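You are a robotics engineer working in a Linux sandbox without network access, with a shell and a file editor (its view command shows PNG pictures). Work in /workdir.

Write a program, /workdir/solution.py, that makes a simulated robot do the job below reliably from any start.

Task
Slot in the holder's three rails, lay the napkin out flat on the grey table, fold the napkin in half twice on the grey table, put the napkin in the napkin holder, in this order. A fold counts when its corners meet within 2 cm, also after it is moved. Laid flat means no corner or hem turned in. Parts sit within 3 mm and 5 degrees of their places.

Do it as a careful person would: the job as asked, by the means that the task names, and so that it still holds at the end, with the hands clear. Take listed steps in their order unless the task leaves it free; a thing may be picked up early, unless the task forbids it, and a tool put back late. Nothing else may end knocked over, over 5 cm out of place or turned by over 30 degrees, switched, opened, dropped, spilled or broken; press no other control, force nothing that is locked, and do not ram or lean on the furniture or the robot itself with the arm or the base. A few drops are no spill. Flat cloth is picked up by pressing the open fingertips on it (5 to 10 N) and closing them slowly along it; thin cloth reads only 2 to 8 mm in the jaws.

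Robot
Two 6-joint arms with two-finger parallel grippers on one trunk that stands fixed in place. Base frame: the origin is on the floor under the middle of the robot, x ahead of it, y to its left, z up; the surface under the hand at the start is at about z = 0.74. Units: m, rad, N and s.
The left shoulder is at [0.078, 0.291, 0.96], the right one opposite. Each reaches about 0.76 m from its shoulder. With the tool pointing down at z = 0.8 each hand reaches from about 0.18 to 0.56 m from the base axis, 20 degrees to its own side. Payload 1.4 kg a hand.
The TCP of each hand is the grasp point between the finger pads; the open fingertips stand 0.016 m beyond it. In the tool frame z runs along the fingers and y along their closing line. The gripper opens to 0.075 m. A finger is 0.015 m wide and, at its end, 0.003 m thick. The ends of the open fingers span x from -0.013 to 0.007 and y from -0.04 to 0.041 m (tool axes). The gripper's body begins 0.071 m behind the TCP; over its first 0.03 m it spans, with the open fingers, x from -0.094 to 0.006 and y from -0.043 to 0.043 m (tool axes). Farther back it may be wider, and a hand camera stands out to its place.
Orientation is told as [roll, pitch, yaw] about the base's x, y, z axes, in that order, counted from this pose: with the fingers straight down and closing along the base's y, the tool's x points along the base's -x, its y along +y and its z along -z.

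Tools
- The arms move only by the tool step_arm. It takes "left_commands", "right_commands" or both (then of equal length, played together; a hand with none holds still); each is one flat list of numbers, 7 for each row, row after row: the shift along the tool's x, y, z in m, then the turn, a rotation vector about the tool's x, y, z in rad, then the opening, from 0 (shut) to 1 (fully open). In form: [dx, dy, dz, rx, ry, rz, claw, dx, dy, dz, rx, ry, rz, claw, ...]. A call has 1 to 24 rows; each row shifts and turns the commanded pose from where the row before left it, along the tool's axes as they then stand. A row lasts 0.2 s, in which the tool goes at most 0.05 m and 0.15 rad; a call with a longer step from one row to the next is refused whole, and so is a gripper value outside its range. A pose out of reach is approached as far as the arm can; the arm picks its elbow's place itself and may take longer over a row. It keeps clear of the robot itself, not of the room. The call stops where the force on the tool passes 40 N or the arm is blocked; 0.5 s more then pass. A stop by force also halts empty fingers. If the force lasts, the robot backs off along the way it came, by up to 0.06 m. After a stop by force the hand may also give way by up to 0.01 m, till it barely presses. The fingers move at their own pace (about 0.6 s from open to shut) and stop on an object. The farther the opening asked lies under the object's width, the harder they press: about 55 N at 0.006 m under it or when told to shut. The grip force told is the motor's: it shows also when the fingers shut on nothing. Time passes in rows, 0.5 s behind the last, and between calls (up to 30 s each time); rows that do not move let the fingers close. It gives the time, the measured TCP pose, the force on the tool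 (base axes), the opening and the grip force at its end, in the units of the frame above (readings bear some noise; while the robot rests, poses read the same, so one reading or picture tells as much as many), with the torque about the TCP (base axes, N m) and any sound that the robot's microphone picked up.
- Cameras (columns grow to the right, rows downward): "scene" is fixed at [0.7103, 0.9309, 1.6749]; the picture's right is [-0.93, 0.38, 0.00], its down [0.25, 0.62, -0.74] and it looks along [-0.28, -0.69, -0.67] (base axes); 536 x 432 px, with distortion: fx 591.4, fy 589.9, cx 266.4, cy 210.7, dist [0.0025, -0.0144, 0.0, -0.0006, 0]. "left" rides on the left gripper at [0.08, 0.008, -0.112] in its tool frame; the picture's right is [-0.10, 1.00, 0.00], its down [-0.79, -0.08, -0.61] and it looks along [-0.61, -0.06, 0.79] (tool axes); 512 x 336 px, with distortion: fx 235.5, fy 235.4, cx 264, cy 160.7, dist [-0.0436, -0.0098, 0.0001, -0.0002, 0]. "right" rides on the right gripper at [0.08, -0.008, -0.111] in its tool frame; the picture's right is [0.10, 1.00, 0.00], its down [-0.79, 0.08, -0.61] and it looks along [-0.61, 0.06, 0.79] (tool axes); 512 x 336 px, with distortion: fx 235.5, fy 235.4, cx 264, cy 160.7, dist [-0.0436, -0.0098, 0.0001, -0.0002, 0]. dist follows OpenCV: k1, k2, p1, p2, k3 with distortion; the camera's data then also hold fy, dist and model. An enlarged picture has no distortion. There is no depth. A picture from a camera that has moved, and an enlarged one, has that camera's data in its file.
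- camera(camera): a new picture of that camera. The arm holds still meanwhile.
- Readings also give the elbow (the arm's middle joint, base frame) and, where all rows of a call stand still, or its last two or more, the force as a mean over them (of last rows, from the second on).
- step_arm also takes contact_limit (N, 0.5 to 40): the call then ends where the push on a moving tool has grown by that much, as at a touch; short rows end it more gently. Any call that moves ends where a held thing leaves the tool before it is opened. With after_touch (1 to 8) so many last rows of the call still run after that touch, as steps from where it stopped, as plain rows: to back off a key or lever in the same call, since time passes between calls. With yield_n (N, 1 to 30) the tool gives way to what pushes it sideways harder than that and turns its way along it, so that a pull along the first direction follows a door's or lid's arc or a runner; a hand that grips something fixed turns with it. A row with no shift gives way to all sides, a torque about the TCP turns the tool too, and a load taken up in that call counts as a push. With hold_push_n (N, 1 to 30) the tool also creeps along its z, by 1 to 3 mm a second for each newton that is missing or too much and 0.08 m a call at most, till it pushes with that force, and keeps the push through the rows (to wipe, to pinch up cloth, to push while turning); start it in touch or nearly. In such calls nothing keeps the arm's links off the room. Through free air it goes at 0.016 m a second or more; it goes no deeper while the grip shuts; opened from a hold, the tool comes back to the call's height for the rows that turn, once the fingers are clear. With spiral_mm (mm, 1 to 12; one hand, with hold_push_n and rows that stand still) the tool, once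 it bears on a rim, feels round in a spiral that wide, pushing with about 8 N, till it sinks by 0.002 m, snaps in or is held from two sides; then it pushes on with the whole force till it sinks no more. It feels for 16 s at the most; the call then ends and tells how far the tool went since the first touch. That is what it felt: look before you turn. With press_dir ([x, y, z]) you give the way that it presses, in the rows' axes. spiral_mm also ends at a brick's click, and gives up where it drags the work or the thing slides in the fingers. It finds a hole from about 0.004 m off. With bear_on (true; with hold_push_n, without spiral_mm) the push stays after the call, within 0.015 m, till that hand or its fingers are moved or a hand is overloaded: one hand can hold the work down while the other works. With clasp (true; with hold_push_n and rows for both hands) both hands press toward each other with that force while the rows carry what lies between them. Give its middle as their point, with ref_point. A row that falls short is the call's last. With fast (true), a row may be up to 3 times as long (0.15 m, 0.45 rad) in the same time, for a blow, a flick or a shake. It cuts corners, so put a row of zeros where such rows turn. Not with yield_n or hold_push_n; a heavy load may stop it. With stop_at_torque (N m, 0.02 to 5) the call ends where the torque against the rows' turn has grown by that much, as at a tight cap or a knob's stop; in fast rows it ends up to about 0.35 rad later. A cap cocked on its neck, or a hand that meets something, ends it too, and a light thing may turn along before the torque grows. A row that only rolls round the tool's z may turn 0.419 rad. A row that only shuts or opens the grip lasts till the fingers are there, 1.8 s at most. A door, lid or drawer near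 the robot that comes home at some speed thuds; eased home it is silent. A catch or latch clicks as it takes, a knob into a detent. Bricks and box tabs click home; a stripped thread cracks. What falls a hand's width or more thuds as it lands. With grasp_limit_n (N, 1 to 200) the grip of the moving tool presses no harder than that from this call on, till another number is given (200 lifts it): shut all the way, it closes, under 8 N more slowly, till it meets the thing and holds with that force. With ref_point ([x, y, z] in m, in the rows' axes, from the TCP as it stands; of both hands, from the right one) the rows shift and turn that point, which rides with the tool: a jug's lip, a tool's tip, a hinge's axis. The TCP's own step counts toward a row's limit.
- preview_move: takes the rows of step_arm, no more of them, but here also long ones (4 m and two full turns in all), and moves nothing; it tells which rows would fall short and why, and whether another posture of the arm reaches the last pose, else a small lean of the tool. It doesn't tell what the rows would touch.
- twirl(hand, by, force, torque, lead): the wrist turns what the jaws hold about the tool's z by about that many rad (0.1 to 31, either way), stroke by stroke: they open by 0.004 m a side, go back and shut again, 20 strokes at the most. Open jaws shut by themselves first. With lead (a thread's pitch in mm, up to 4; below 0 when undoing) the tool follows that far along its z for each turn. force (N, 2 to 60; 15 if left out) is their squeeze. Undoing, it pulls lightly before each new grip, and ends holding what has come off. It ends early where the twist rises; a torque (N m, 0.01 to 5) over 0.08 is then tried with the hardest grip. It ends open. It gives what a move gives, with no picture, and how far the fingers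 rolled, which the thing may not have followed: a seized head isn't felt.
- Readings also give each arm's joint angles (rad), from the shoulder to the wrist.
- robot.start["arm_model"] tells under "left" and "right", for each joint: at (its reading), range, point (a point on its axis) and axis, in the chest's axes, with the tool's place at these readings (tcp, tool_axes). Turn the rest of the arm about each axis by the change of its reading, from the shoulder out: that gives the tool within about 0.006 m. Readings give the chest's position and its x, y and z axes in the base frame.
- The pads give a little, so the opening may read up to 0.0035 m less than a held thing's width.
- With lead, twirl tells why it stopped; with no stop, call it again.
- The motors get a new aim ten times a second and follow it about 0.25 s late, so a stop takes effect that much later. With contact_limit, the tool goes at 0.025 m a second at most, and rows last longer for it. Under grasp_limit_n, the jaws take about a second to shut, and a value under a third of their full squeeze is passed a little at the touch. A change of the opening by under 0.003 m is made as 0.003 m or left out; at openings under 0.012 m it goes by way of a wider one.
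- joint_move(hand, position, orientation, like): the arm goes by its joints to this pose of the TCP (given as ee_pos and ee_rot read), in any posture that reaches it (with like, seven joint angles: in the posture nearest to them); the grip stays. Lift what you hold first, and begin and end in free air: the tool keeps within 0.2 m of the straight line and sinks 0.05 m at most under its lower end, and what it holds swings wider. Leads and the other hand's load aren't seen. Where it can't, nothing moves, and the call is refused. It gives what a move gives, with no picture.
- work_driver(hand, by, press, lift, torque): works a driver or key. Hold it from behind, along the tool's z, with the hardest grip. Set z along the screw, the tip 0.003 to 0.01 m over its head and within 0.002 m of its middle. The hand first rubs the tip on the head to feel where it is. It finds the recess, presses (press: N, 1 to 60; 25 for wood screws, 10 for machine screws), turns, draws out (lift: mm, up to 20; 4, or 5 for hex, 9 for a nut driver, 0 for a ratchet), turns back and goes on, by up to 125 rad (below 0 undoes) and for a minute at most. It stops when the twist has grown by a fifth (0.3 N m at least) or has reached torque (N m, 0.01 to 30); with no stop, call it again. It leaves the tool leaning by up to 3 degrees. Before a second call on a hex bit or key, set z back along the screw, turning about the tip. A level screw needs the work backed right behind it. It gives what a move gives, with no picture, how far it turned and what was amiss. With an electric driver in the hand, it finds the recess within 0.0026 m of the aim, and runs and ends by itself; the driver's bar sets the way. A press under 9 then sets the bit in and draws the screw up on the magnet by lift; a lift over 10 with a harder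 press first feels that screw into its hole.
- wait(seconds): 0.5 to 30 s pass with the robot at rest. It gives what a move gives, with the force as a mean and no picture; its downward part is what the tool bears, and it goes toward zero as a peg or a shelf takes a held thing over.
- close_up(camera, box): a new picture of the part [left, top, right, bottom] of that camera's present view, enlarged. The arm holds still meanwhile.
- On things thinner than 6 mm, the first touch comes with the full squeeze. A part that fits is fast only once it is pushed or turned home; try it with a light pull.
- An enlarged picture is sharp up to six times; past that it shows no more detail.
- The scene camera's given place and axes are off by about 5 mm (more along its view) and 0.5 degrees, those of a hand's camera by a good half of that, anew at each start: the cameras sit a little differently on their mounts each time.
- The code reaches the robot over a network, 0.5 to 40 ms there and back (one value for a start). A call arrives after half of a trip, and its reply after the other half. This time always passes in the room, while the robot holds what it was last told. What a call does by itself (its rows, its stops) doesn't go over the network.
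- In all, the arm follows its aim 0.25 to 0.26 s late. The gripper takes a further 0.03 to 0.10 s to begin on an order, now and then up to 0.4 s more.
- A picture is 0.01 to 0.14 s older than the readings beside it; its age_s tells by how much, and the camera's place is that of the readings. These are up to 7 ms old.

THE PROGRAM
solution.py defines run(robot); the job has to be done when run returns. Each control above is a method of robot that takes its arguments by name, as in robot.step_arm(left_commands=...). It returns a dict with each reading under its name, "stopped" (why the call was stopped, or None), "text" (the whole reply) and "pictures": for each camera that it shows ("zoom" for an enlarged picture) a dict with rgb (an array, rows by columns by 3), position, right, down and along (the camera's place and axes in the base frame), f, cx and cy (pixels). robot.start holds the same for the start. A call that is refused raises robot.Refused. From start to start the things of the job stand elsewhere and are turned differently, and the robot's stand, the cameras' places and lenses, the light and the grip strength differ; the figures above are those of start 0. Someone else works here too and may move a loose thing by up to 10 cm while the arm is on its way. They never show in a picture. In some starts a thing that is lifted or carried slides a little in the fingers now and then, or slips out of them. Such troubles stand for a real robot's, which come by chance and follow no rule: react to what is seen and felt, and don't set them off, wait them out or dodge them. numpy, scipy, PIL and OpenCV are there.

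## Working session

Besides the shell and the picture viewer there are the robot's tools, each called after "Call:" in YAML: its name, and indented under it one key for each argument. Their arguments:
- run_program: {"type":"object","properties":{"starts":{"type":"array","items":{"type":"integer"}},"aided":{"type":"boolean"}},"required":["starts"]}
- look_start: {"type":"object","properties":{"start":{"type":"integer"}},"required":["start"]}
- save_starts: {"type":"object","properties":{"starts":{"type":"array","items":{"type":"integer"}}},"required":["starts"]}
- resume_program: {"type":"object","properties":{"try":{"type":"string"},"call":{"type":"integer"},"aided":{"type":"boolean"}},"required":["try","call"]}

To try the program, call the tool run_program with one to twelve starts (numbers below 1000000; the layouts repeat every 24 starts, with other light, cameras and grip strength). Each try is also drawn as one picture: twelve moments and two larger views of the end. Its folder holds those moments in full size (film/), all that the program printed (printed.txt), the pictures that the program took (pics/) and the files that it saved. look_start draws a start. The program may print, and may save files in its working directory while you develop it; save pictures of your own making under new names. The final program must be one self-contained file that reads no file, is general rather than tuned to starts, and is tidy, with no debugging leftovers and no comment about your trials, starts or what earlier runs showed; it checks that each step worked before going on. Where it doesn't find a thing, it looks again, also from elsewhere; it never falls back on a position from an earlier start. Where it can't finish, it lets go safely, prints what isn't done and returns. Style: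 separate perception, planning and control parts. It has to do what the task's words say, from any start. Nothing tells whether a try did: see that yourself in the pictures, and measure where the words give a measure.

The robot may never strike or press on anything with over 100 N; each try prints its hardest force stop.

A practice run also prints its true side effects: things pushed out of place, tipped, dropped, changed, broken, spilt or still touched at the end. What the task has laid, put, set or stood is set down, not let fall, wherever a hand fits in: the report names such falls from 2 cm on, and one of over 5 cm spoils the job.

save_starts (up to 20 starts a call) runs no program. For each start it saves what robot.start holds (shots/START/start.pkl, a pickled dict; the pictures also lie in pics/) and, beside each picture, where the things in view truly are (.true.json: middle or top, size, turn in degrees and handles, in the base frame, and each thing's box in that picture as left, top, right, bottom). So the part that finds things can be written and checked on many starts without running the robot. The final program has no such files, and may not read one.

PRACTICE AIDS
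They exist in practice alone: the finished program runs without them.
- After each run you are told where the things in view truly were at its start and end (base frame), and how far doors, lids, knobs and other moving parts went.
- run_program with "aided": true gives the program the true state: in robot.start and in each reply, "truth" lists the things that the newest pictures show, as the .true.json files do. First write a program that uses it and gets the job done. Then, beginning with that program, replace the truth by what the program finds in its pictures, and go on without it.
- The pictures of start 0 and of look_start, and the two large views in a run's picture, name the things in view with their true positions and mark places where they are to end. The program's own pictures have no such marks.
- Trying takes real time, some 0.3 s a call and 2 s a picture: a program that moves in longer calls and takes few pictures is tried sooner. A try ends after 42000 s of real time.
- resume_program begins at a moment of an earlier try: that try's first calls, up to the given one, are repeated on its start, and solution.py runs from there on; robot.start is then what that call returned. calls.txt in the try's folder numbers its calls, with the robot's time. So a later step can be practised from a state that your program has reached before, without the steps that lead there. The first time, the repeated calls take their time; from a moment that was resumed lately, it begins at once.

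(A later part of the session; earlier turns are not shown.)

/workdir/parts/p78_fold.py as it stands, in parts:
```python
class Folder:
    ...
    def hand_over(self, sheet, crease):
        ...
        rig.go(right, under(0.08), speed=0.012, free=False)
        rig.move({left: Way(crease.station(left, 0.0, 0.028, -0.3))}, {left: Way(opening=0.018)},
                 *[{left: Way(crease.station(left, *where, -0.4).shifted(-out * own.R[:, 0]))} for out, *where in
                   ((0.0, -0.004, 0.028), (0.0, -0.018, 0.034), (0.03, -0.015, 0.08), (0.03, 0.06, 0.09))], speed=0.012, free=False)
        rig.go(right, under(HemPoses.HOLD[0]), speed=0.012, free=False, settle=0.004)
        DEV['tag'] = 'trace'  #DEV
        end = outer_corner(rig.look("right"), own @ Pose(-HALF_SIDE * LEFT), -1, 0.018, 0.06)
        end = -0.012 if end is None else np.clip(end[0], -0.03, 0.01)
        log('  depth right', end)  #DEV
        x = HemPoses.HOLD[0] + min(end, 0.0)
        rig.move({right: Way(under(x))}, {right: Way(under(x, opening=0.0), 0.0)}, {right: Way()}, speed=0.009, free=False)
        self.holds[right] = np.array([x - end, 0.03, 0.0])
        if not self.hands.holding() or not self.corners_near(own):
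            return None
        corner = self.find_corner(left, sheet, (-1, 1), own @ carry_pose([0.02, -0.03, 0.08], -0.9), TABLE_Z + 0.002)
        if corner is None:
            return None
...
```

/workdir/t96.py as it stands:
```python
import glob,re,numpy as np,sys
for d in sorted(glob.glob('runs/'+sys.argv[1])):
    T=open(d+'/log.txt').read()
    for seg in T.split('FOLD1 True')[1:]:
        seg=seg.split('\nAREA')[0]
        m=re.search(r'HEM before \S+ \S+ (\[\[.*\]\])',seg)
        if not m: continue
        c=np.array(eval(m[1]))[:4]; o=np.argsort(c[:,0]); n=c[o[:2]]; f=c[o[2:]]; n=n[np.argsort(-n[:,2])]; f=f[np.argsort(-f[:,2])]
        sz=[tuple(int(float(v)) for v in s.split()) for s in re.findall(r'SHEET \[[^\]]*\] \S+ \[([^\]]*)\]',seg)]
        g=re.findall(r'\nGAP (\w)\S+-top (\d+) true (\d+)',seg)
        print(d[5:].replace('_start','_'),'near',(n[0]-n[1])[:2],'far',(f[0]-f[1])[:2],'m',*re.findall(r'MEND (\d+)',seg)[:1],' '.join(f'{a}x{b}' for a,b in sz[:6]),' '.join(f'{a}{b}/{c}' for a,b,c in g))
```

Call:
run_program:
  starts: [317,318,319,321,322,323,325,330,332,334,343,346]
  aided: true

```text
start 317: the program ran to its end; ended at 1130 s after 728 calls; force stops 0; side effects: napkin is still touched; picture: runs/128_start317/film.png
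truly, at the start (base frame, m): rhinestone rail middle [0.275, 0.223, 0.752], turned -90.0 degrees; rhinestone rail middle [0.333, 0.14, 0.752], turned -84.0 degrees; rhinestone rail middle [0.389, 0.204, 0.752], turned -89.0 degrees; napkin middle [0.512, -0.21, 0.759], its own corners [[0.538, -0.168, 0.741], [0.608, -0.231, 0.743], [0.516, -0.357, 0.741], [0.448, -0.176, 0.741]], 30% lying open; grey table top [0.595, -0.07, 0.74], turned -90.0 degrees; napkin holder top [0.54, 0.205, 0.748], turned -90.0 degrees; napkin holder middle [0.54, 0.205, 0.766], turned -90.0 degrees; little drawer middle [0.344, 0.455, 0.755], turned -90.0 degrees; little drawer middle [0.499, 0.415, 0.755], turned -90.0 degrees
truly, at the end (base frame, m): rhinestone rail middle [0.539, 0.091, 0.76], turned 0.0 degrees; rhinestone rail middle [0.538, 0.321, 0.76], turned 0.0 degrees; rhinestone rail middle [0.654, 0.206, 0.76], turned -90.0 degrees; napkin middle [0.432, -0.254, 0.778], its own corners [[0.357, -0.13, 0.745], [0.399, -0.23, 0.741], [0.335, -0.298, 0.783], [0.486, -0.271, 0.744]], 20% lying open; grey table top [0.595, -0.07, 0.74], turned -90.0 degrees; napkin holder top [0.539, 0.205, 0.748], turned -90.0 degrees; red tape gun middle [0.449, -0.576, 0.769], turned 10.0 degrees; napkin holder middle [0.539, 0.205, 0.766], turned -90.0 degrees
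truly, parts that move: brown carton left bottom flap turns from 90 (shut) to 0 (open) degrees: 0 at the start, 0 to 0 on the way, 0 at the end; brown carton front bottom flap turns from 90 (shut) to 0 (open) degrees: 0 at the start, 0 to 0 on the way, 0 at the end; brown carton left wall turns from 90 (shut) to 0 (open) degrees: 2 at the start, 2 to 2 on the way, 2 at the end

start 318: the program ran to its end; ended at 1359 s after 896 calls; force stops 0; side effects: none; picture: runs/128_start318/film.png
truly, at the start (base frame, m): rhinestone rail middle [0.229, 0.191, 0.752], turned 97.0 degrees; rhinestone rail middle [0.286, 0.133, 0.752], turned -93.0 degrees; rhinestone rail middle [0.339, 0.021, 0.752], turned -90.0 degrees; napkin middle [0.435, -0.24, 0.757], its own corners [[0.47, -0.215, 0.741], [0.519, -0.275, 0.741], [0.443, -0.365, 0.741], [0.34, -0.149, 0.742]], 32% lying open; grey table top [0.545, -0.17, 0.74], turned -90.0 degrees; napkin holder top [0.49, 0.105, 0.748], turned -90.0 degrees; napkin holder middle [0.49, 0.105, 0.766], turned -90.0 degrees; little drawer middle [0.294, 0.355, 0.755], turned -90.0 degrees; little drawer middle [0.449, 0.315, 0.755], turned -90.0 degrees
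truly, at the end (base frame, m): rhinestone rail middle [0.49, -0.008, 0.76], turned -180.0 degrees; rhinestone rail middle [0.487, 0.221, 0.76], turned 0.0 degrees; rhinestone rail middle [0.604, 0.107, 0.76], turned -90.0 degrees; napkin middle [0.378, -0.351, 0.758], its own corners [[0.377, -0.286, 0.758], [0.425, -0.343, 0.741], [0.452, -0.378, 0.741], [0.292, -0.259, 0.753]], 22% lying open; grey table top [0.545, -0.17, 0.74], turned -90.0 degrees; napkin holder top [0.489, 0.106, 0.748], turned -90.0 degrees; little drawer middle [0.294, 0.48, 0.755], turned -90.0 degrees; little drawer middle [0.294, 0.355, 0.755], turned -90.0 degrees; little drawer middle [0.449, 0.315, 0.755], turned -90.0 degrees; red tape gun middle [0.399, -0.676, 0.769], turned 10.0 degrees; chest leaflet middle [0.694, 0.48, 0.873], turned -90.0 degrees; napkin holder middle [0.489, 0.106, 0.766], turned -90.0 degrees
truly, parts that move: brown carton left wall turns from 90 (shut) to 0 (open) degrees: 2 at the start, 2 to 2 on the way, 2 at the end; brown carton left top flap turns from 90 (shut) to 0 (open) degrees: 0 at the start, 0 to 0 on the way, 0 at the end

start 319: the program ran to its end; ended at 1409 s after 895 calls; force stops 0; side effects: napkin is still touched; picture: runs/128_start319/film.png
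truly, at the start (base frame, m): rhinestone rail middle [0.203, 0.166, 0.752], turned -91.0 degrees; rhinestone rail middle [0.236, 0.188, 0.752], turned -92.0 degrees; rhinestone rail middle [0.274, 0.16, 0.752], turned -93.0 degrees; napkin middle [0.356, -0.144, 0.757], its own corners [[0.411, -0.12, 0.741], [0.461, -0.184, 0.754], [0.333, -0.252, 0.746], [0.279, -0.039, 0.741]], 34% lying open; grey table top [0.495, -0.07, 0.74], turned -90.0 degrees; napkin holder top [0.44, 0.205, 0.748], turned -90.0 degrees; napkin holder middle [0.44, 0.205, 0.766], turned -90.0 degrees; little drawer middle [0.399, 0.415, 0.755], turned -90.0 degrees; little drawer middle [0.244, 0.455, 0.755], turned -90.0 degrees; red tape gun middle [0.349, -0.576, 0.769], turned 10.0 degrees
truly, at the end (base frame, m): rhinestone rail middle [0.439, 0.321, 0.76], turned 0.0 degrees; rhinestone rail middle [0.554, 0.205, 0.76], turned -90.0 degrees; rhinestone rail middle [0.439, 0.091, 0.76], turned 0.0 degrees; napkin middle [0.48, -0.14, 0.744], its own corners [[0.377, 0.015, 0.742], [0.381, 0.01, 0.741], [0.656, -0.177, 0.741], [0.662, -0.156, 0.741]], 50% lying open; grey table top [0.495, -0.07, 0.74], turned -90.0 degrees; napkin holder top [0.44, 0.206, 0.748], turned -90.0 degrees; napkin holder middle [0.44, 0.206, 0.766], turned -90.0 degrees; little drawer middle [0.399, 0.415, 0.755], turned -90.0 degrees; red tape gun middle [0.349, -0.576, 0.769], turned 10.0 degrees
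truly, parts that move: brown carton left top flap turns from 90 (shut) to 0 (open) degrees: 0 at the start, 0 to 0 on the way, 0 at the end; brown carton left bottom flap turns from 90 (shut) to 0 (open) degrees: 0 at the start, 0 to 0 on the way, 0 at the end; brown carton left wall turns from 90 (shut) to 0 (open) degrees: 2 at the start, 2 to 2 on the way, 2 at the end; brown carton front top flap turns from 90 (shut) to 0 (open) degrees: 0 at the start, 0 to 0 on the way, 0 at the end

start 321: the program ran to its end; ended at 753 s after 515 calls; force stops 0; side effects: none; picture: runs/128_start321/film.png
truly, at the start (base frame, m): rhinestone rail middle [0.286, 0.138, 0.752], turned 85.0 degrees; rhinestone rail middle [0.339, 0.204, 0.752], turned -90.0 degrees; rhinestone rail middle [0.379, 0.207, 0.752], turned -93.0 degrees; napkin middle [0.43, -0.233, 0.756], its own corners [[0.448, -0.18, 0.741], [0.523, -0.227, 0.741], [0.456, -0.31, 0.741], [0.299, -0.184, 0.742]], 35% lying open; grey table top [0.595, -0.07, 0.74], turned -90.0 degrees; napkin holder top [0.54, 0.205, 0.748], turned -90.0 degrees; napkin holder middle [0.54, 0.205, 0.766], turned -90.0 degrees; little drawer middle [0.344, 0.455, 0.755], turned -90.0 degrees; little drawer middle [0.499, 0.415, 0.755], turned -90.0 degrees
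truly, at the end (base frame, m): rhinestone rail middle [0.539, 0.09, 0.76], turned -180.0 degrees; rhinestone rail middle [0.539, 0.321, 0.76], turned 0.0 degrees; rhinestone rail middle [0.655, 0.206, 0.76], turned -90.0 degrees; napkin middle [0.529, 0.194, 0.752], its own corners [[0.448, 0.123, 0.763], [0.452, 0.118, 0.766], [0.445, 0.123, 0.749], [0.459, 0.139, 0.749]], 24% lying open; grey table top [0.595, -0.07, 0.74], turned -90.0 degrees; napkin holder top [0.539, 0.205, 0.748], turned -90.0 degrees; little drawer middle [0.344, 0.455, 0.755], turned -90.0 degrees; little drawer middle [0.344, 0.58, 0.755], turned -90.0 degrees; red tape gun middle [0.449, -0.576, 0.769], turned 10.0 degrees; little drawer middle [0.499, 0.415, 0.755], turned -90.0 degrees; chest top middle [0.505, 0.558, 0.755], turned -90.0 degrees; napkin holder middle [0.539, 0.205, 0.766], turned -90.0 degrees; brown carton left bottom flap middle [0.358, -0.765, 0.748], turned to 0.0 degrees (shut 90.0, open 0.0); chest base middle [0.495, 0.73, 0.812], turned -90.0 degrees; brown carton left wall middle [0.445, -0.765, 0.748], turned to 2.0 degrees (shut 90.0, open 0.0); brown carton front bottom flap middle [0.354, -0.79, 0.742], turned to 0.0 degrees (shut 90.0, open 0.0)
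truly, parts that move: brown carton left bottom flap turns from 90 (shut) to 0 (open) degrees: 0 at the start, 0 to 0 on the way, 0 at the end; brown carton left wall turns from 90 (shut) to 0 (open) degrees: 2 at the start, 2 to 2 on the way, 2 at the end; brown carton front bottom flap turns from 90 (shut) to 0 (open) degrees: 0 at the start, 0 to 0 on the way, 0 at the end
Done: the rails are slotted in and the folded napkin lies in the holder.

start 322: the program ran to its end; ended at 1178 s after 757 calls; force stops 0; side effects: napkin is still touched; picture: runs/128_start322/film.png
truly, at the start (base frame, m): rhinestone rail middle [0.191, 0.121, 0.752], turned -86.0 degrees; rhinestone rail middle [0.231, 0.157, 0.752], turned -89.0 degrees; rhinestone rail middle [0.271, 0.047, 0.752], turned -91.0 degrees; napkin middle [0.432, -0.236, 0.757], its own corners [[0.458, -0.188, 0.741], [0.526, -0.21, 0.751], [0.45, -0.307, 0.751], [0.31, -0.251, 0.741]], 33% lying open; grey table top [0.495, -0.12, 0.74], turned -90.0 degrees; napkin holder top [0.44, 0.155, 0.748], turned -90.0 degrees; napkin holder middle [0.44, 0.155, 0.766], turned -90.0 degrees; little drawer middle [0.399, 0.365, 0.755], turned -90.0 degrees; little drawer middle [0.244, 0.405, 0.755], turned -90.0 degrees
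truly, at the end (base frame, m): rhinestone rail middle [0.439, 0.041, 0.76], turned 0.0 degrees; rhinestone rail middle [0.438, 0.271, 0.76], turned 0.0 degrees; rhinestone rail middle [0.554, 0.156, 0.76], turned -90.0 degrees; napkin middle [0.322, -0.268, 0.77], its own corners [[0.256, -0.196, 0.755], [0.317, -0.149, 0.743], [0.431, -0.188, 0.744], [0.331, -0.313, 0.819]], 25% lying open; grey table top [0.495, -0.12, 0.74], turned -90.0 degrees; napkin holder top [0.439, 0.156, 0.748], turned -90.0 degrees; red tape gun middle [0.349, -0.626, 0.769], turned 10.0 degrees; napkin holder middle [0.439, 0.156, 0.766], turned -90.0 degrees
truly, parts that move: brown carton left bottom flap turns from 90 (shut) to 0 (open) degrees: 0 at the start, 0 to 0 on the way, 0 at the end; brown carton left wall turns from 90 (shut) to 0 (open) degrees: 2 at the start, 2 to 2 on the way, 2 at the end; brown carton left top flap turns from 90 (shut) to 0 (open) degrees: 0 at the start, 0 to 0 on the way, 0 at the end; brown carton front bottom flap turns from 90 (shut) to 0 (open) degrees: 0 at the start, 0 to 0 on the way, 0 at the end

start 323: the program ran to its end; ended at 1023 s after 669 calls; force stops 0; side effects: none; picture: runs/128_start323/film.png
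truly, at the start (base frame, m): rhinestone rail middle [0.286, 0.271, 0.752], turned -87.0 degrees; rhinestone rail middle [0.337, 0.31, 0.752], turned -88.0 degrees; rhinestone rail middle [0.38, 0.295, 0.752], turned -88.0 degrees; napkin middle [0.44, -0.113, 0.756], its own corners [[0.479, -0.082, 0.741], [0.528, -0.141, 0.742], [0.477, -0.198, 0.742], [0.338, -0.049, 0.741]], 27% lying open; grey table top [0.595, -0.02, 0.74], turned -90.0 degrees; napkin holder top [0.54, 0.255, 0.748], turned -90.0 degrees; napkin holder middle [0.54, 0.255, 0.766], turned -90.0 degrees; little drawer middle [0.344, 0.505, 0.755], turned -90.0 degrees; little drawer middle [0.499, 0.465, 0.755], turned -90.0 degrees
truly, at the end (base frame, m): rhinestone rail middle [0.539, 0.142, 0.76], turned 1.0 degrees; rhinestone rail middle [0.536, 0.372, 0.76], turned -179.0 degrees; rhinestone rail middle [0.654, 0.259, 0.76], turned -89.0 degrees; napkin middle [0.525, 0.246, 0.751], its own corners [[0.446, 0.168, 0.749], [0.446, 0.164, 0.75], [0.444, 0.168, 0.751], [0.445, 0.177, 0.749]], 26% lying open; grey table top [0.595, -0.02, 0.74], turned -90.0 degrees; napkin holder top [0.538, 0.257, 0.748], turned -89.0 degrees; little drawer middle [0.344, 0.505, 0.755], turned -90.0 degrees; red tape gun middle [0.449, -0.526, 0.769], turned 10.0 degrees; little drawer middle [0.344, 0.63, 0.755], turned -90.0 degrees; little drawer middle [0.499, 0.465, 0.755], turned -90.0 degrees; chest top middle [0.505, 0.608, 0.755], turned -90.0 degrees; brown carton left bottom flap middle [0.358, -0.715, 0.748], turned to 0.0 degrees (shut 90.0, open 0.0); napkin holder middle [0.538, 0.257, 0.766], turned -89.0 degrees; brown carton front bottom flap middle [0.354, -0.74, 0.742], turned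 to 0.0 degrees (shut 90.0, open 0.0); brown carton left wall middle [0.445, -0.715, 0.748], turned to 2.0 degrees (shut 90.0, open 0.0); brown carton middle [0.445, -0.74, 0.742], turned -90.0 degrees
truly, parts that move: brown carton left bottom flap turns from 90 (shut) to 0 (open) degrees: 0 at the start, 0 to 0 on the way, 0 at the end; brown carton front bottom flap turns from 90 (shut) to 0 (open) degrees: 0 at the start, 0 to 0 on the way, 0 at the end; brown carton left wall turns from 90 (shut) to 0 (open) degrees: 2 at the start, 2 to 2 on the way, 2 at the end; brown carton left top flap turns from 90 (shut) to 0 (open) degrees: 0 at the start, 0 to 0 on the way, 0 at the end; brown carton front top flap turns from 90 (shut) to 0 (open) degrees: 0 at the start, 0 to 0 on the way, 0 at the end
Done: the rails are slotted in and the folded napkin lies in the holder.

start 325: the program ran to its end; ended at 1282 s after 840 calls; force stops 0; side effects: napkin is still touched; picture: runs/128_start325/film.png
truly, at the start (base frame, m): rhinestone rail middle [0.239, 0.177, 0.752], turned -90.0 degrees; rhinestone rail middle [0.28, 0.152, 0.752], turned -97.0 degrees; rhinestone rail middle [0.328, 0.134, 0.752], turned -90.0 degrees; napkin middle [0.487, -0.246, 0.756], its own corners [[0.535, -0.216, 0.741], [0.566, -0.258, 0.759], [0.491, -0.382, 0.741], [0.373, -0.174, 0.741]], 33% lying open; grey table top [0.545, -0.12, 0.74], turned -90.0 degrees; napkin holder top [0.49, 0.155, 0.748], turned -90.0 degrees; napkin holder middle [0.49, 0.155, 0.766], turned -90.0 degrees; little drawer middle [0.449, 0.365, 0.755], turned -90.0 degrees; little drawer middle [0.294, 0.405, 0.755], turned -90.0 degrees; chest top middle [0.455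, 0.508, 0.755], turned -90.0 degrees; little drawer middle [0.294, 0.53, 0.755], turned -90.0 degrees
truly, at the end (base frame, m): rhinestone rail middle [0.489, 0.041, 0.76], turned 0.0 degrees; rhinestone rail middle [0.489, 0.271, 0.76], turned 0.0 degrees; rhinestone rail middle [0.605, 0.157, 0.76], turned -90.0 degrees; napkin middle [0.448, -0.146, 0.746], its own corners [[0.383, -0.06, 0.742], [0.415, -0.071, 0.742], [0.383, -0.062, 0.747], [0.385, -0.064, 0.743]], 25% lying open; grey table top [0.545, -0.12, 0.74], turned -90.0 degrees; napkin holder top [0.49, 0.155, 0.748], turned -90.0 degrees; little drawer middle [0.294, 0.405, 0.755], turned -90.0 degrees; little drawer middle [0.294, 0.53, 0.755], turned -90.0 degrees; little drawer middle [0.449, 0.365, 0.755], turned -90.0 degrees; chest top middle [0.455, 0.508, 0.755], turned -90.0 degrees; napkin holder middle [0.49, 0.155, 0.766], turned -90.0 degrees; chest base middle [0.445, 0.68, 0.812], turned -90.0 degrees; pearl cap middle [0.305, 0.78, 0.753], turned -90.0 degrees; pearl cap middle [0.255, 0.78, 0.753], turned -90.0 degrees; grooved post middle [0.375, 0.805, 0.807], turned -90.0 degrees; chest leaflet middle [0.693, 0.53, 0.873], turned -90.0 degrees
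truly, parts that move: brown carton left bottom flap turns from 90 (shut) to 0 (open) degrees: 0 at the start, 0 to 0 on the way, 0 at the end

start 330: the program ran to its end; ended at 1244 s after 820 calls; force stops 0; side effects: napkin is still touched; picture: runs/128_start330/film.png
truly, at the start (base frame, m): rhinestone rail middle [0.264, 0.147, 0.752], turned 85.0 degrees; rhinestone rail middle [0.327, 0.24, 0.752], turned 79.0 degrees; rhinestone rail middle [0.381, 0.214, 0.752], turned -87.0 degrees; napkin middle [0.458, -0.144, 0.755], its own corners [[0.508, -0.11, 0.741], [0.546, -0.179, 0.751], [0.445, -0.303, 0.741], [0.383, -0.041, 0.741]], 37% lying open; grey table top [0.595, -0.07, 0.74], turned -90.0 degrees; napkin holder top [0.54, 0.205, 0.748], turned -90.0 degrees; little drawer middle [0.344, 0.58, 0.755], turned -90.0 degrees; little drawer middle [0.344, 0.455, 0.755], turned -90.0 degrees; chest top middle [0.505, 0.558, 0.755], turned -90.0 degrees; little drawer middle [0.499, 0.415, 0.755], turned -90.0 degrees; chest base middle [0.495, 0.73, 0.812], turned -90.0 degrees; pearl cap middle [0.305, 0.83, 0.753], turned -90.0 degrees; pearl cap middle [0.355, 0.83, 0.753], turned -90.0 degrees; grooved post middle [0.425, 0.855, 0.807], turned -90.0 degrees; pearl cap middle [0.305, 0.88, 0.753], turned -90.0 degrees; pearl cap middle [0.355, 0.88, 0.753], turned -90.0 degrees
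truly, at the end (base frame, m): rhinestone rail middle [0.539, 0.091, 0.76], turned -180.0 degrees; rhinestone rail middle [0.538, 0.321, 0.76], turned -180.0 degrees; rhinestone rail middle [0.654, 0.206, 0.76], turned -90.0 degrees; napkin middle [0.356, -0.175, 0.748], its own corners [[0.282, 0.018, 0.762], [0.349, -0.23, 0.748], [0.42, -0.194, 0.741], [0.533, -0.136, 0.741]], 55% lying open; grey table top [0.595, -0.07, 0.74], turned -90.0 degrees; napkin holder top [0.539, 0.205, 0.748], turned -90.0 degrees; napkin holder middle [0.539, 0.205, 0.766], turned -90.0 degrees; red tape gun middle [0.449, -0.576, 0.769], turned 10.0 degrees; little drawer middle [0.344, 0.455, 0.755], turned -90.0 degrees; little drawer middle [0.499, 0.415, 0.755], turned -90.0 degrees
truly, parts that move: brown carton left bottom flap turns from 90 (shut) to 0 (open) degrees: 0 at the start, 0 to 0 on the way, 0 at the end; brown carton left wall turns from 90 (shut) to 0 (open) degrees: 2 at the start, 2 to 2 on the way, 2 at the end; brown carton front bottom flap turns from 90 (shut) to 0 (open) degrees: 0 at the start, 0 to 0 on the way, 0 at the end

start 332: the program ran to its end; ended at 631 s after 426 calls; force stops 0; side effects: none; picture: runs/128_start332/film.png
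truly, at the start (base frame, m): rhinestone rail middle [0.284, 0.218, 0.752], turned -99.0 degrees; rhinestone rail middle [0.335, 0.21, 0.752], turned -90.0 degrees; rhinestone rail middle [0.379, 0.223, 0.752], turned -84.0 degrees; napkin middle [0.494, -0.183, 0.758], its own corners [[0.523, -0.132, 0.741], [0.594, -0.176, 0.741], [0.49, -0.309, 0.741], [0.362, -0.108, 0.741]], 35% lying open; grey table top [0.595, -0.07, 0.74], turned -90.0 degrees; napkin holder top [0.54, 0.205, 0.748], turned -90.0 degrees; napkin holder middle [0.54, 0.205, 0.766], turned -90.0 degrees; little drawer middle [0.344, 0.455, 0.755], turned -90.0 degrees; little drawer middle [0.499, 0.415, 0.755], turned -90.0 degrees
truly, at the end (base frame, m): rhinestone rail middle [0.539, 0.091, 0.76], turned 0.0 degrees; rhinestone rail middle [0.538, 0.321, 0.76], turned 0.0 degrees; rhinestone rail middle [0.654, 0.207, 0.76], turned -90.0 degrees; napkin middle [0.531, 0.2, 0.751], its own corners [[0.454, 0.118, 0.749], [0.447, 0.128, 0.75], [0.447, 0.126, 0.75], [0.454, 0.123, 0.751]], 26% lying open; grey table top [0.595, -0.07, 0.74], turned -90.0 degrees; napkin holder top [0.539, 0.206, 0.748], turned -90.0 degrees; little drawer middle [0.344, 0.455, 0.755], turned -90.0 degrees; little drawer middle [0.344, 0.58, 0.755], turned -90.0 degrees; red tape gun middle [0.449, -0.576, 0.769], turned 10.0 degrees; little drawer middle [0.499, 0.415, 0.755], turned -90.0 degrees; chest top middle [0.505, 0.558, 0.755], turned -90.0 degrees; napkin holder middle [0.539, 0.206, 0.766], turned -90.0 degrees; brown carton left bottom flap middle [0.358, -0.765, 0.748], turned to 0.0 degrees (shut 90.0, open 0.0); chest base middle [0.495, 0.73, 0.812], turned -90.0 degrees; brown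 carton left wall middle [0.445, -0.765, 0.748], turned to 2.0 degrees (shut 90.0, open 0.0); brown carton front bottom flap middle [0.354, -0.79, 0.742], turned to 0.0 degrees (shut 90.0, open 0.0)
truly, parts that move: brown carton left bottom flap turns from 90 (shut) to 0 (open) degrees: 0 at the start, 0 to 0 on the way, 0 at the end; brown carton left wall turns from 90 (shut) to 0 (open) degrees: 2 at the start, 2 to 2 on the way, 2 at the end; brown carton front bottom flap turns from 90 (shut) to 0 (open) degrees: 0 at the start, 0 to 0 on the way, 0 at the end
Done: the rails are slotted in and the folded napkin lies in the holder.

start 334: the program ran to its end; ended at 1287 s after 840 calls; force stops 0; side effects: napkin is still touched; picture: runs/128_start334/film.png
truly, at the start (base frame, m): rhinestone rail middle [0.232, 0.258, 0.752], turned -93.0 degrees; rhinestone rail middle [0.279, 0.201, 0.752], turned -90.0 degrees; rhinestone rail middle [0.326, 0.16, 0.752], turned 98.0 degrees; napkin middle [0.462, -0.172, 0.758], its own corners [[0.507, -0.143, 0.741], [0.479, -0.206, 0.78], [0.496, -0.281, 0.741], [0.364, -0.087, 0.742]], 31% lying open; grey table top [0.545, -0.07, 0.74], turned -90.0 degrees; napkin holder top [0.49, 0.205, 0.748], turned -90.0 degrees; napkin holder middle [0.49, 0.205, 0.766], turned -90.0 degrees; little drawer middle [0.294, 0.455, 0.755], turned -90.0 degrees; little drawer middle [0.449, 0.415, 0.755], turned -90.0 degrees
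truly, at the end (base frame, m): rhinestone rail middle [0.489, 0.092, 0.76], turned 1.0 degrees; rhinestone rail middle [0.485, 0.322, 0.76], turned 1.0 degrees; rhinestone rail middle [0.603, 0.209, 0.76], turned 91.0 degrees; napkin middle [0.543, -0.145, 1.034], its own corners [[0.566, -0.115, 0.869], [0.547, 0.062, 1.052], [0.58, -0.127, 1.005], [0.589, -0.318, 1.049]], 25% lying open; grey table top [0.545, -0.07, 0.74], turned -90.0 degrees; napkin holder top [0.488, 0.207, 0.748], turned -89.0 degrees; napkin holder middle [0.488, 0.207, 0.766], turned -89.0 degrees; red tape gun middle [0.399, -0.576, 0.769], turned 10.0 degrees
truly, parts that move: brown carton left bottom flap turns from 90 (shut) to 0 (open) degrees: 0 at the start, 0 to 0 on the way, 0 at the end; brown carton left wall turns from 90 (shut) to 0 (open) degrees: 2 at the start, 2 to 2 on the way, 2 at the end; brown carton left top flap turns from 90 (shut) to 0 (open) degrees: 0 at the start, 0 to 0 on the way, 0 at the end; brown carton front bottom flap turns from 90 (shut) to 0 (open) degrees: 0 at the start, 0 to 0 on the way, 0 at the end; brown carton front top flap turns from 90 (shut) to 0 (open) degrees: 0 at the start, 0 to 0 on the way, 0 at the end

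start 343: the program ran to its end; ended at 1306 s after 838 calls; force stops 0; side effects: napkin is still touched; picture: runs/128_start343/film.png
truly, at the start (base frame, m): rhinestone rail middle [0.203, 0.166, 0.752], turned -91.0 degrees; rhinestone rail middle [0.236, 0.188, 0.752], turned -92.0 degrees; rhinestone rail middle [0.274, 0.16, 0.752], turned -93.0 degrees; napkin middle [0.356, -0.144, 0.757], its own corners [[0.411, -0.12, 0.741], [0.461, -0.184, 0.754], [0.333, -0.251, 0.746], [0.279, -0.039, 0.741]], 34% lying open; grey table top [0.495, -0.07, 0.74], turned -90.0 degrees; napkin holder top [0.44, 0.205, 0.748], turned -90.0 degrees; napkin holder middle [0.44, 0.205, 0.766], turned -90.0 degrees; little drawer middle [0.399, 0.415, 0.755], turned -90.0 degrees; little drawer middle [0.244, 0.455, 0.755], turned -90.0 degrees
truly, at the end (base frame, m): rhinestone rail middle [0.439, 0.091, 0.76], turned 0.0 degrees; rhinestone rail middle [0.438, 0.321, 0.76], turned 0.0 degrees; rhinestone rail middle [0.554, 0.205, 0.76], turned -90.0 degrees; napkin middle [0.468, -0.142, 0.746], its own corners [[0.644, -0.183, 0.747], [0.373, 0.005, 0.741], [0.361, 0.01, 0.741], [0.643, -0.173, 0.75]], 43% lying open; grey table top [0.495, -0.07, 0.74], turned -90.0 degrees; napkin holder top [0.439, 0.206, 0.748], turned -90.0 degrees; napkin holder middle [0.439, 0.206, 0.766], turned -90.0 degrees; red tape gun middle [0.349, -0.576, 0.769], turned 10.0 degrees
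truly, parts that move: brown carton left bottom flap turns from 90 (shut) to 0 (open) degrees: 0 at the start, 0 to 0 on the way, 0 at the end; brown carton left wall turns from 90 (shut) to 0 (open) degrees: 2 at the start, 2 to 2 on the way, 2 at the end; brown carton front bottom flap turns from 90 (shut) to 0 (open) degrees: 0 at the start, 0 to 0 on the way, 0 at the end; brown carton left top flap turns from 90 (shut) to 0 (open) degrees: 0 at the start, 0 to 0 on the way, 0 at the end

start 346: the program ran to its end; ended at 1272 s after 813 calls; force stops 0; side effects: napkin is still touched; picture: runs/128_start346/film.png
truly, at the start (base frame, m): rhinestone rail middle [0.191, 0.121, 0.752], turned -86.0 degrees; rhinestone rail middle [0.231, 0.157, 0.752], turned -89.0 degrees; rhinestone rail middle [0.271, 0.047, 0.752], turned -91.0 degrees; napkin middle [0.432, -0.236, 0.757], its own corners [[0.458, -0.188, 0.741], [0.526, -0.21, 0.751], [0.45, -0.307, 0.751], [0.31, -0.251, 0.741]], 33% lying open; grey table top [0.495, -0.12, 0.74], turned -90.0 degrees; napkin holder top [0.44, 0.155, 0.748], turned -90.0 degrees; napkin holder middle [0.44, 0.155, 0.766], turned -90.0 degrees; little drawer middle [0.399, 0.365, 0.755], turned -90.0 degrees; little drawer middle [0.244, 0.405, 0.755], turned -90.0 degrees; red tape gun middle [0.349, -0.626, 0.769], turned 10.0 degrees
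truly, at the end (base frame, m): rhinestone rail middle [0.44, 0.041, 0.76], turned 0.0 degrees; rhinestone rail middle [0.438, 0.271, 0.76], turned 0.0 degrees; rhinestone rail middle [0.554, 0.156, 0.76], turned -90.0 degrees; napkin middle [0.307, -0.205, 0.743], its own corners [[0.438, -0.385, 0.747], [0.251, -0.329, 0.749], [0.256, -0.03, 0.756], [0.442, -0.067, 0.741]], 75% lying open; grey table top [0.495, -0.12, 0.74], turned -90.0 degrees; napkin holder top [0.439, 0.156, 0.748], turned -90.0 degrees; napkin holder middle [0.439, 0.156, 0.766], turned -90.0 degrees; red tape gun middle [0.349, -0.626, 0.769], turned 10.0 degrees
truly, parts that move: brown carton left bottom flap turns from 90 (shut) to 0 (open) degrees: 0 at the start, 0 to 0 on the way, 0 at the end; brown carton left wall turns from 90 (shut) to 0 (open) degrees: 2 at the start, 2 to 2 on the way, 2 at the end; brown carton left top flap turns from 90 (shut) to 0 (open) degrees: 0 at the start, 0 to 0 on the way, 0 at the end
```

```bash
cd /workdir && python st.py '128_*' && python t96.py '128_*'
```

```text
317:  >.3 | U:- c0 a01 >.54 | U:- c0 a0d >.25 | U:a U:a cnone TOW >.2 | U:c c0 a03 >.78 | COMB >.96 | FLAT@1862 sk9 pinchLR FOLD1 True f17/16 m26/27 FOLD2 False >.26 | U:- c- a2- >.63 | T:2- >.36 | U:- c0 a0 TOW >.26 | U:b watchdog [3000]
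318:  >.32 | U:- c0 a01 >.86 | COMB >.84 | COMB >.83 | COMB >.69 | COMB T:b2 >.92 | COMB >.94 | >.91 | COMB !body >.95 | >.89 | COMB >.97 | sh-6 >.99 | FLAT@1715 sk5 pinchLR FOLD1 True f5/12 m22/34 >.26 | SLIDE FOLD2 True >.26 | SLIDE >.26 | >.26 | t21/34 PUT False >.26 | U:b c0 a03 >.55 | COMB U:1 c3 a32 >.24 | U:- cnone TOW >.22 | watchdog [3000]
319:  >.34 | U:a cd TOW >.32 | U:b c2 a1d >.33 | U:- cb a1c !other TAKE TOW >.29 | U:2 cd TAKE TOW >.32 | U:- c2 a23 !other >.53 | COMB !other >.75 | T*:23 >.67 | COMB >.77 | SLIDE >.73 | T:c3 >.71 | COMB !other >.8 | SLIDE >.83 | >.82 | COMB >.0 | sh-4 >.0 | FLAT@2832 sk1 pinchLR FOLD1 True f5/6 watchdog [2993]
321:  >.35 | U:- c1 a10 >.8 | COMB >.0 | sh-3 >.0 | >.97 | COMB >.99 | FLAT@941 sk2 pinchLR FOLD1 True f9/17 m16/21 >.26 | SLIDE FOLD2 True >.26 | SLIDE >.25 | >.25 | t12/24 st0.02 >.24 | h11/28 st0.01 DONE [1724]
322:  >.33 | U:d c1 a2- >.29 | U:- cnone TOW >.28 | U:- U:b cc a32 >.41 | U:- cd !body a3 TOW >.3 | U:- c3 a32 >.82 | COMB >.97 | sh-4 >.99 | FLAT@2016 sk2 pinchLR FOLD1 True FOLD2 False >.49 | U:- U:0 c2 a21 >.29 | U:- cb a0c >.32 | U:3 c1 watchdog [3000]
323:  >.27 | U:- c1 a0b >.77 | COMB >.98 | FLAT@731 sk2 pinchLR FOLD1 True f7/6 m33/42 FOLD2 False >.27 | U:- U:0 c1 a12 >.79 | COMB >.98 | sh-5 >.99 | FLAT@1761 sk1 pinchLR FOLD1 True f5/6 m13/13 >.26 | SLIDE FOLD2 True >.27 | SLIDE >.26 | >.26 | t14/13 st0.00 >.26 | h5/13 st0.00 DONE [2322]
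325:  >.33 | U:- U:2 c- a01 >.56 | U:- c0 a0d >.81 | COMB >.98 | FLAT@1225 sk5 pinchLR FOLD1 True f7/7 m21/21 >.26 | SLIDE FOLD2 True >.26 | SLIDE >.26 | >.26 | t22/22 PUT False >.26 | U:- U:0 c2 a2d >.27 | U:c c0 a01 >.75 | COMB >.96 | >.94 | COMB >.99 | sh-7 >.99 | FLAT@2650 sk3 pinchLR FOLD1 True f5/7 m35/33 FOLD2 False >.26 | U:- watchdog [2995]
330:  >.37 | U:- c0 a01 >.71 | COMB >.99 | >.98 | >.94 | COMB >.97 | sh-9 >.0 | FLAT@946 sk2 pinchLR FOLD1 True f5/7 m22/21 >.26 | SLIDE FOLD2 True >.26 | SLIDE >.26 | >.26 | t23/24 PUT False >.26 | U:b c- a0- >.33 | U:- c2 a23 >.79 | COMB >.98 | FLAT@2503 sk3 pinchLR FOLD1 True f10/11 m35/33 FOLD2 False >.26 | U:d c0 watchdog [2999]
332:  >.35 | U:- c0 a01 >.75 | COMB >.95 | sh12 >.98 | FLAT@740 sk5 pinchLR FOLD1 True f5/6 m6/10 >.26 | SLIDE FOLD2 True >.26 | SLIDE >.26 | >.26 | t10/10 st0.00 >.26 | h11/12 st0.00 DONE [1521]
334:  >.31 | U:- ca a01 >.54 | COMB >.8 | SLIDE >.8 | SLIDE >.79 | Tf*:d2 >.63 | COMB >.8 | SLIDE >.8 | T*:d2 >.7 | COMB >.8 | T*:d2 >.72 | COMB >.79 | T*:d2 >.72 | COMB >.8 | U:- c3 a30 >.49 | COMB >.52 | U:a cc a21 >.79 | COMB >.98 | FLAT@2519 sk7 pinchLR FOLD1 True f18/22 m47/90 FOLD2 False >.31 | U:1 c1 watchdog [3000]
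343:  >.34 | U:- c0 TAKE TOW >.35 | U:a c2 a23 >.61 | T:2d >.35 | U:2 c0 a0 TOW >.29 | U:3 U:1 c0 a0d >.69 | COMB >.95 | >.95 | FLAT@2000 sk3 pinchLR FOLD1 True f43/48 FOLD2 False >.51 | U:- ca a03 >.68 | COMB >.97 | >.95 | COMB >.98 | sh-5 >.0 | Tf*:23 >.8 | COMB >.99 | FLAT@2880 sk1 pinchLR FOLD1 True watchdog [2998]
346:  >.33 | U:d cb a12 >.64 | COMB >.98 | >.95 | SLIDE-SQUARE >.96 | FLAT@777 sk1 pinchLR FOLD1 True f31/30 FOLD2 False >.51 | U:d c2 a23 >.75 | COMB >.98 | FLAT@1525 sk6 pinchLR FOLD1 True f27/25 FOLD2 False >.5 | U:- c0 a0 TOW >.25 | U:- U:1 c3 a32 TOW >.26 | U:- cnone TOW >.24 | U:a c2 a23 >.33 | U:- c1 a21 >.75 | COMB watchdog [2998]
128_317 near [11 -9] far [7 0] m 311x285 
128_318 near [ 0 12] far [ 2 10] m 166x173 162x168 163x164 168x167 316x307 t21/34
128_319 near [-7  1] far [-6 21] m  
128_321 near [ 5 -2] far [-14 -18] m 160x170 154x170 155x166 159x165 163x167 t12/24 h11/28
128_322 near [49 21] far [-15  -1] m 338x199 
128_323 near [5 3] far [-4  1] m 292x237 
128_323 near [2 4] far [-1  4] m 175x168 159x169 157x169 164x161 171x162 t14/13 h5/13
128_325 near [3 3] far [-6 -4] m 159x166 163x168 169x167 163x167 308x306 t22/22
128_325 near [-5  4] far [-11  -5] m 316x308 
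128_330 near [-3  7] far [-4  1] m 162x173 163x167 164x166 159x163 321x326 t23/24
128_330 near [6 4] far [ 4 -1] m 316x258 
128_332 near [7 1] far [-6  5] m 161x172 158x168 160x170 162x163 168x161 t10/10 h11/12
128_334 near [15 -4] far [-5  4] m 275x246 
128_343 near [ 44 -17] far [-12  -4] m 331x181 
128_343 near [-12  -2] far [-5 10] m  
128_346 near [-22 -18] far [-51 -14] m 339x186 
128_346 near [-23  -8] far [-37   2] m 338x202 
```

```bash
cd /workdir && cat f4.py; python f4.py '128_*'; grep -h "ROLL\|FELT\|depth right" runs/128_*/log.txt | tr '\n' ' ' | sed 's/  */ /g; s/depth right/\nd/g' | cut -c1-150
```

```text
# layers at landing (x from hems to crease, y outward), relative to L1 (top); with first-fold offsets (upper-lower) near N and far F
import sys,glob,re,ast,numpy as np
def g(l): return np.array(ast.literal_eval(re.search(r'(\[\[.*\]\])',l)[1]))
f=lambda v:'(%4d,%4d)'%tuple(v[:2])
print('        N           F          L2-L1      L3-L1       L4-L1    | L3-L4 at.12 at.065 | L1 from grip; aim err; L1 land')
for run in sum([sorted(glob.glob('runs/'+x)) for x in sys.argv[1].split(',')],[]):
    for part in open(run+'/log.txt').read().split('FOLD1 True')[1:]:
        H={}
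        for l in part.splitlines():
            if l.startswith('HEM '): H.setdefault(l.split()[1],g(l))
            if l.startswith('FOLD2'): break
        if 'left' not in H: continue
        b=H['before'][:4]; o=np.argsort(b[:,0]); near,far=o[:2],o[2:]
        a=H['aside'][:4]; z=(H['aside'][near,2]+H['at'][near,2]-H['at0.065'][near,2]-H['land'][near,2]-H['left'][near,2]); L1,L2=near[np.argsort(z)]
        L3=[i for i in far if (i-L2)%2==1][0]; L4=[i for i in far if i!=L3][0]; c=H['left']
        m=re.search(r'MEND (\d+)',part)
        print(run[-3:],f(b[L2]-b[L1]),f(b[L3]-b[L4]),f(c[L2]-c[L1]),f(c[L3]-c[L1]),f(c[L4]-c[L1]),'|',f(H['at0.12'][L3]-H['at0.12'][L4]),'|',f(a[L1]-H['aside'][4]),f(H['land'][L3]),f(H['land'][L1]),'m'+(m[1] if m else '-'))
        N           F          L2-L1      L3-L1       L4-L1    | L3-L4 at.12 at.065 | L1 from grip; aim err; L1 land
317 ( -11,   9) (  -7,   0) ( -15,  10) ( -18,  16) ( -25,  -6) | (   7,  23) | (  -3,  35) ( -12,   6) (  16, -12) m-
318 (   0,  12) (   2,  10) (  -5,  25) (   5,  30) ( -12,  18) | (  16,  12) | ( -32,  31) (   7,  14) (   9,  -6) m-
321 (   5,  -2) (  14,  18) (  -6,  -7) ( -14,  -3) (   2, -15) | ( -16,  11) | ( -21,  41) ( -10,   3) (  -9, -15) m-
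323 (  -5,  -3) (  -4,   1) (  -2,   0) ( -11,   1) (  27,  16) | ( -10,  -4) | ( -22,  47) ( -19,   5) (   4,   5) m-
323 (   2,   4) (  -1,   4) (   1,   2) (   6,  10) (  -3,   0) | (  10,  10) | ( -29,  39) (  -8,  11) (  -4,   1) m-
325 (  -3,  -3) (  -6,  -4) (  -2,   2) ( -11, -12) (  -1,   8) | ( -11, -19) | ( -20,  40) ( -14,  -4) (  12,   1) m-
325 (   5,  -4) (  11,   5) (   0,  -3) (  -4,  -7) (  30,  -9) | ( -33,   3) | ( -20,  55) (  -8,   0) (   9,  12) m-
330 (  -3,   7) (  -4,   1) (  -1,   3) (  17,   9) (   5,   7) | (  13,   4) | (  -8,  45) (  11,   8) (  11,  -2) m-
330 (  -6,  -4) (  -4,   1) (  -7,   1) (  -5, -28) (  -7,   1) | (   5, -28) | (  -9,  51) (   1, -27) (  16,   4) m-
332 (   7,   1) (   6,  -5) (   5,  -3) (   4,   3) (   2,   3) | (   2,   1) | ( -25,  48) (  -4,   5) (  -5,  -8) m-
334 (  15,  -4) (   5,  -4) (  51, -44) (  23, -74) (   7, -89) | (  16,  13) | ( -32,  48) (   5, -69) (  -8,   6) m-
 
d -0.01119487676979829 FELT 4.1 ROLL 0.4 -133 [0.3806 0.0296 0.7441] 
d -0.011890784032629765 FELT 3.3 ROLL 0.4 -123 [ 0.3756 -0.0662 0.7433] ROLL 0.5 -132 [ 0.3756 -0.0662 0.7433] 
d -0.012 
d -0.0028493432796597995 FELT 0.2 ROLL 0.4 -132 [0.3854 0.0252 0.7402] 
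d -0.009910057065694578 
d -0.011657709001409378 FELT 1.5 ROLL 0.4 -123 [0.3769 0.0204 0.7415] 
d -0.013397366770556062 FELT 1.3 ROLL 0.4 -122 [0.3759 0.0193 0.7413] 
d -0.008950324607013315 FELT 1.6 ROLL 0.4 -133 [ 0.3843 -0.0102 0.7416] 
d -0.014299402623898783 FELT 2.8 ROLL 0.4 -133 [ 0.3827 -0.0103 0.7428] 
d -0.011785032065476497 FELT 2.4 ROLL 0.4 -122 [0.3719 0.0215 0.7424] 
d -0.011457467659441278 FELT 0.3 ROLL 0.4 -129 [0.3792 0.0249 0.7403] 
d -0.007970755372677153 FELT 3.2 ROLL 0.4 -131 [0.3891 0.0219 0.7432] 
d -0.011422054453060448 FELT 1.0 ROLL 0.4 -128 [0.3819 0.0224 0.741 ] 
d -0.012 
d -0.014567646111087651 
d -0.012910844198947512 
```

```bash
cd /workdir && python f4.py '122_*,123_*' | cut -c1-125; for r in 123 128; do grep -h "  hang" runs/${r}_*/log.txt | tr '\n' ' ' | sed 's/  */ /g; s/hang//g; s/ 0\. *\]/]/g' | sed -E 's/([0-9]\.[0-9]{3})[0-9]+/\1/g; s/0\.0?//g'; echo; done; diff <(sed -n '/^class HemTurn/,$p' parts_123/p45_folds.py) <(sed -n '/^class HemTurn/,$p' parts/p45_folds.py) | grep "^[<>]" | cut -c1-170 | head -40
```

```text
        N           F          L2-L1      L3-L1       L4-L1    | L3-L4 at.12 at.065 | L1 from grip; aim err; L1 land
217 (  21, -15) (  14,  -2) (  11,   2) (  -8,  -1) (  12,  12) | ( -20, -14) | ( -19,  40) ( -12,  -6) (   9,   1) m24
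220 (   0,   0) (   1,   5) (  -1,   0) (   6,   0) (  -3,  -7) | (   9,   8) | (  -7,  47) (  12,  10) (  11,   4) m5
222 (  -2,  15) (  -3,   5) (  -4,   4) (   6,   7) (  -6,   0) | (  13,   8) | ( -21,  32) (   3,  12) (   5,  -4) m14
222 (  -3,   8) ( -11,  -8) ( -12,  -1) (  30,  -6) (  -3,   5) | (  33,  -7) | ( -18,  38) (  24,   1) (   4,  -3) m45
224 (  -3,  -3) (   1,  -4) (  -2,   2) (  -4,  -6) (   4,   2) | (  -8,  -6) | ( -19,  43) ( -17,   1) (   0,   1) m6
228 (  22, -21) (   8,  -9) (  10,  -7) (   2,  -1) (  10,   6) | (  -8,  -7) | ( -28,  52) ( -21,   4) (  -4,  11) m11
230 (   6,   6) (   2,  -3) (   7,   3) (   8,   2) (   0,   2) | (   8,   1) | ( -10,  42) (  13,   0) (  15,  -6) m5
232 (   0,   0) (   2,  -3) (  -2,  -1) (  -6,  -7) (   8,   3) | ( -17,  -9) | ( -16,  47) ( -12,  -1) (   4,   3) m9
232 (  22,   1) (   1,  -3) (  23,   3) ( -25, -58) ( -37, -79) | (  11,  25) | ( -15,  54) ( -39, -49) (  -3,   9) m26
234 (   1,   0) (   5,  -3) (   1,   1) (  -2,  -2) (   7,   1) | ( -10,  -4) | ( -12,  49) (  -5,  -1) (   6,   3) m5
236 (  -4,  -2) (   1,   5) (   0,   2) (   4,   9) (  12,  12) | (  -8,  -3) | (  -8,  54) (  -6,  12) (   9,   6) m10
236 (  -9,  -5) (  -5,   5) (  -8,  -1) ( -11,   0) (  -3,   4) | (  -8,  -8) | ( -12,  51) (  -6,  11) (  11,   8) m17
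238 (  -4, -36) (  -8,  -8) (  45,-101) ( -39,-109) ( -10,   0) | ( -24, -98) | ( -25,  51) ( -58,-104) ( -20,   2) m9
238 (  -8, -31) (  -2,  -9) (  -8, -37) ( -18, -15) ( -14,  -3) | (  -5, -13) | ( -30,  43) ( -36,  -7) ( -16,   5) m11
241 (   3,  -5) (   8,   5) (   7,  -2) ( -12, -11) (  11,   6) | ( -24, -16) | ( -20,  41) (  -8,  -7) (   6,  -4) m28
241 (  -1,   1) (  -2,   1) (  -5,   0) (  10,   9) (   1,   6) | (  10,   1) | ( -16,  41) (  13,   3) (   8,  -7) m11
243 (   9,  -3) (   6,   1) (   5,  -2) (   1, -10) (  21,  -3) | ( -20,  -6) | ( -11,  57) (  -1,   2) (  -6,   1) m5
245 (   5,   7) (   4,   2) (  13,   4) (  -4,   3) (  -1, -28) | (  -4,  28) | ( -17,  42) ( -13,   0) (  -4,  -8) m16
247 (  -6, -13) ( -10,  34) (  71, -83) ( -12, -93) (  13, -79) | ( -25, -12) | (  -6,  54) ( -15, -87) (   2,   4) m5
247 (  14,  -3) (  12,  -9) (  19,   3) (   3,   0) (  33,  13) | ( -29, -10) | ( -20,  46) ( -11,  -5) (  -3,   0) m35
249 (   7,   2) (   2,  -2) (   4,  -1) (   3,  11) (  -2,   6) | (   4,   8) | ( -22,  44) (  -5,  15) (   1,   3) m13
251 (   1,  -2) (   3,  -4) (  -4,  -2) (  -2,  -4) (  16,   3) | ( -17,  -7) | ( -28,  46) ( -19,   5) (  -8,   5) m5
251 (   6,  -2) (  18,   4) (  -1,  -4) (   3,   3) (  29,  -9) | ( -26,  12) | ( -24,  58) ( -10,   3) (  -4,  10) m5
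253 (  -8,   2) (  -3,  -4) ( -13,  -1) (  19, -92) (  25, -79) | (  -8, -14) | ( -10,  50) (  15, -89) (   7,   4) m15
255 (   4,  -1) (   2,   1) (   6,   2) (  10,   6) (   4,   4) | (   5,   5) | ( -14,  44) (   8,   9) (   3,  -2) m5
257 (  16,  -2) (  15, -28) (  25,   2) ( -10, -13) (  27,  12) | ( -32, -20) | ( -22,  46) ( -18, -15) (   2,   1) m45
257 (   4,  -4) (   7,   0) (   6,   0) (   6,   2) (  18,   5) | ( -13,  -3) | ( -28,  50) (  -8,   1) ( -12,   8) m9
259 (   6,  -4) (   5,  -2) (   2,  -4) (   1,  -7) (   8,  -7) | (  -8,  -1) | ( -13,  58) (  -4,   4) (  -1,  10) m5
263 (  -4,  -5) (   0,  -3) (  -2,  -6) (   0,  -1) (   9,   2) | (  -9,  -3) | (  -8,  50) (   2,  -1) (  17,   4) m5
263 (   2,  -4) (   5,  -5) (  -1,  -4) (  11,  -2) (  20,  -1) | (  -9,   1) | (  -9,  52) (   6,   2) (   6,   3) m5
  [30 12] 15  [29 08] 08  [05 13] 15  [15 05] 07  [-17 32] 15  [ 12 -01] -02  [ 53 -12] 15  None 15  [09 1] 15  [ 55 -08] 15  [nan nan] 15  [09 23] 15  [15 08] 02  [-06 30] 15  [ 12 -07] -01  [12 19] 15  [23 08] 04  [10 15] 15  [22 04] 06  [17 11] 15  [17 09] 15  [00 06] 15  [ 31 -05] 15  [27 06] 15 
  [-36 18] 15  [-14 06] 04  [ 29 -18] 15  [ 26 -05] 25  [ 25 -13] 15  [15 16] 22  [ 40 -09] 13  [23 03] 15  [ 36 -11] 15  [22 00] 15  [-18 30] 15  [ 07 -08] -01  [29 10] 15  [17 25] 15  [24 07] 00  [ 32 -05] 15  [03 30] 15  [ 14 -01] -01 
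<     LANDED = (0.03, 0.012, 0.0)
>     LANDED = (0.034, 0.012, 0.0)
<     def frames(self):
<         """The frame of the landed hem's open corner, as each arm has it."""
<         return {arm: corner @ Pose([self.LANDED[0] - self.DEPTH, HALF_SIDE * (arm.side < 0), 0.004]) for arm, corner in self.corners.items()}
< 
<     def restart(self):
<         self.begins, self.corners = self.corners, dict(self.planned)
< 
<     def shift(self, by):
<         """Moves the frames so that the open corner goes by so much in its own: the upper half swings about the end of the fold."""
<         frame = next(corner for arm, corner in self.corners.items() if arm.side > 0)
<         motion = Pose().turned(-by[1] / HALF_SIDE * UP, frame @ (HALF_SIDE * AHEAD)).shifted(by[0] * frame.R[:, 0])
<         self.corners = {arm: motion @ corner for arm, corner in self.corners.items()}
< 
<     @property
<         return self.pose(arm, 0.03 - aside / 8, 0.012, 0.0, 1.0, opening).shifted(aside * arm.side * self.corners[arm].R[:, 1])
>         return self.pose(arm, self.LANDED[0] - aside / 8, 0.012, 0.0, 1.0, opening).shifted(aside * arm.side * self.corners[arm].R[:, 1])
```

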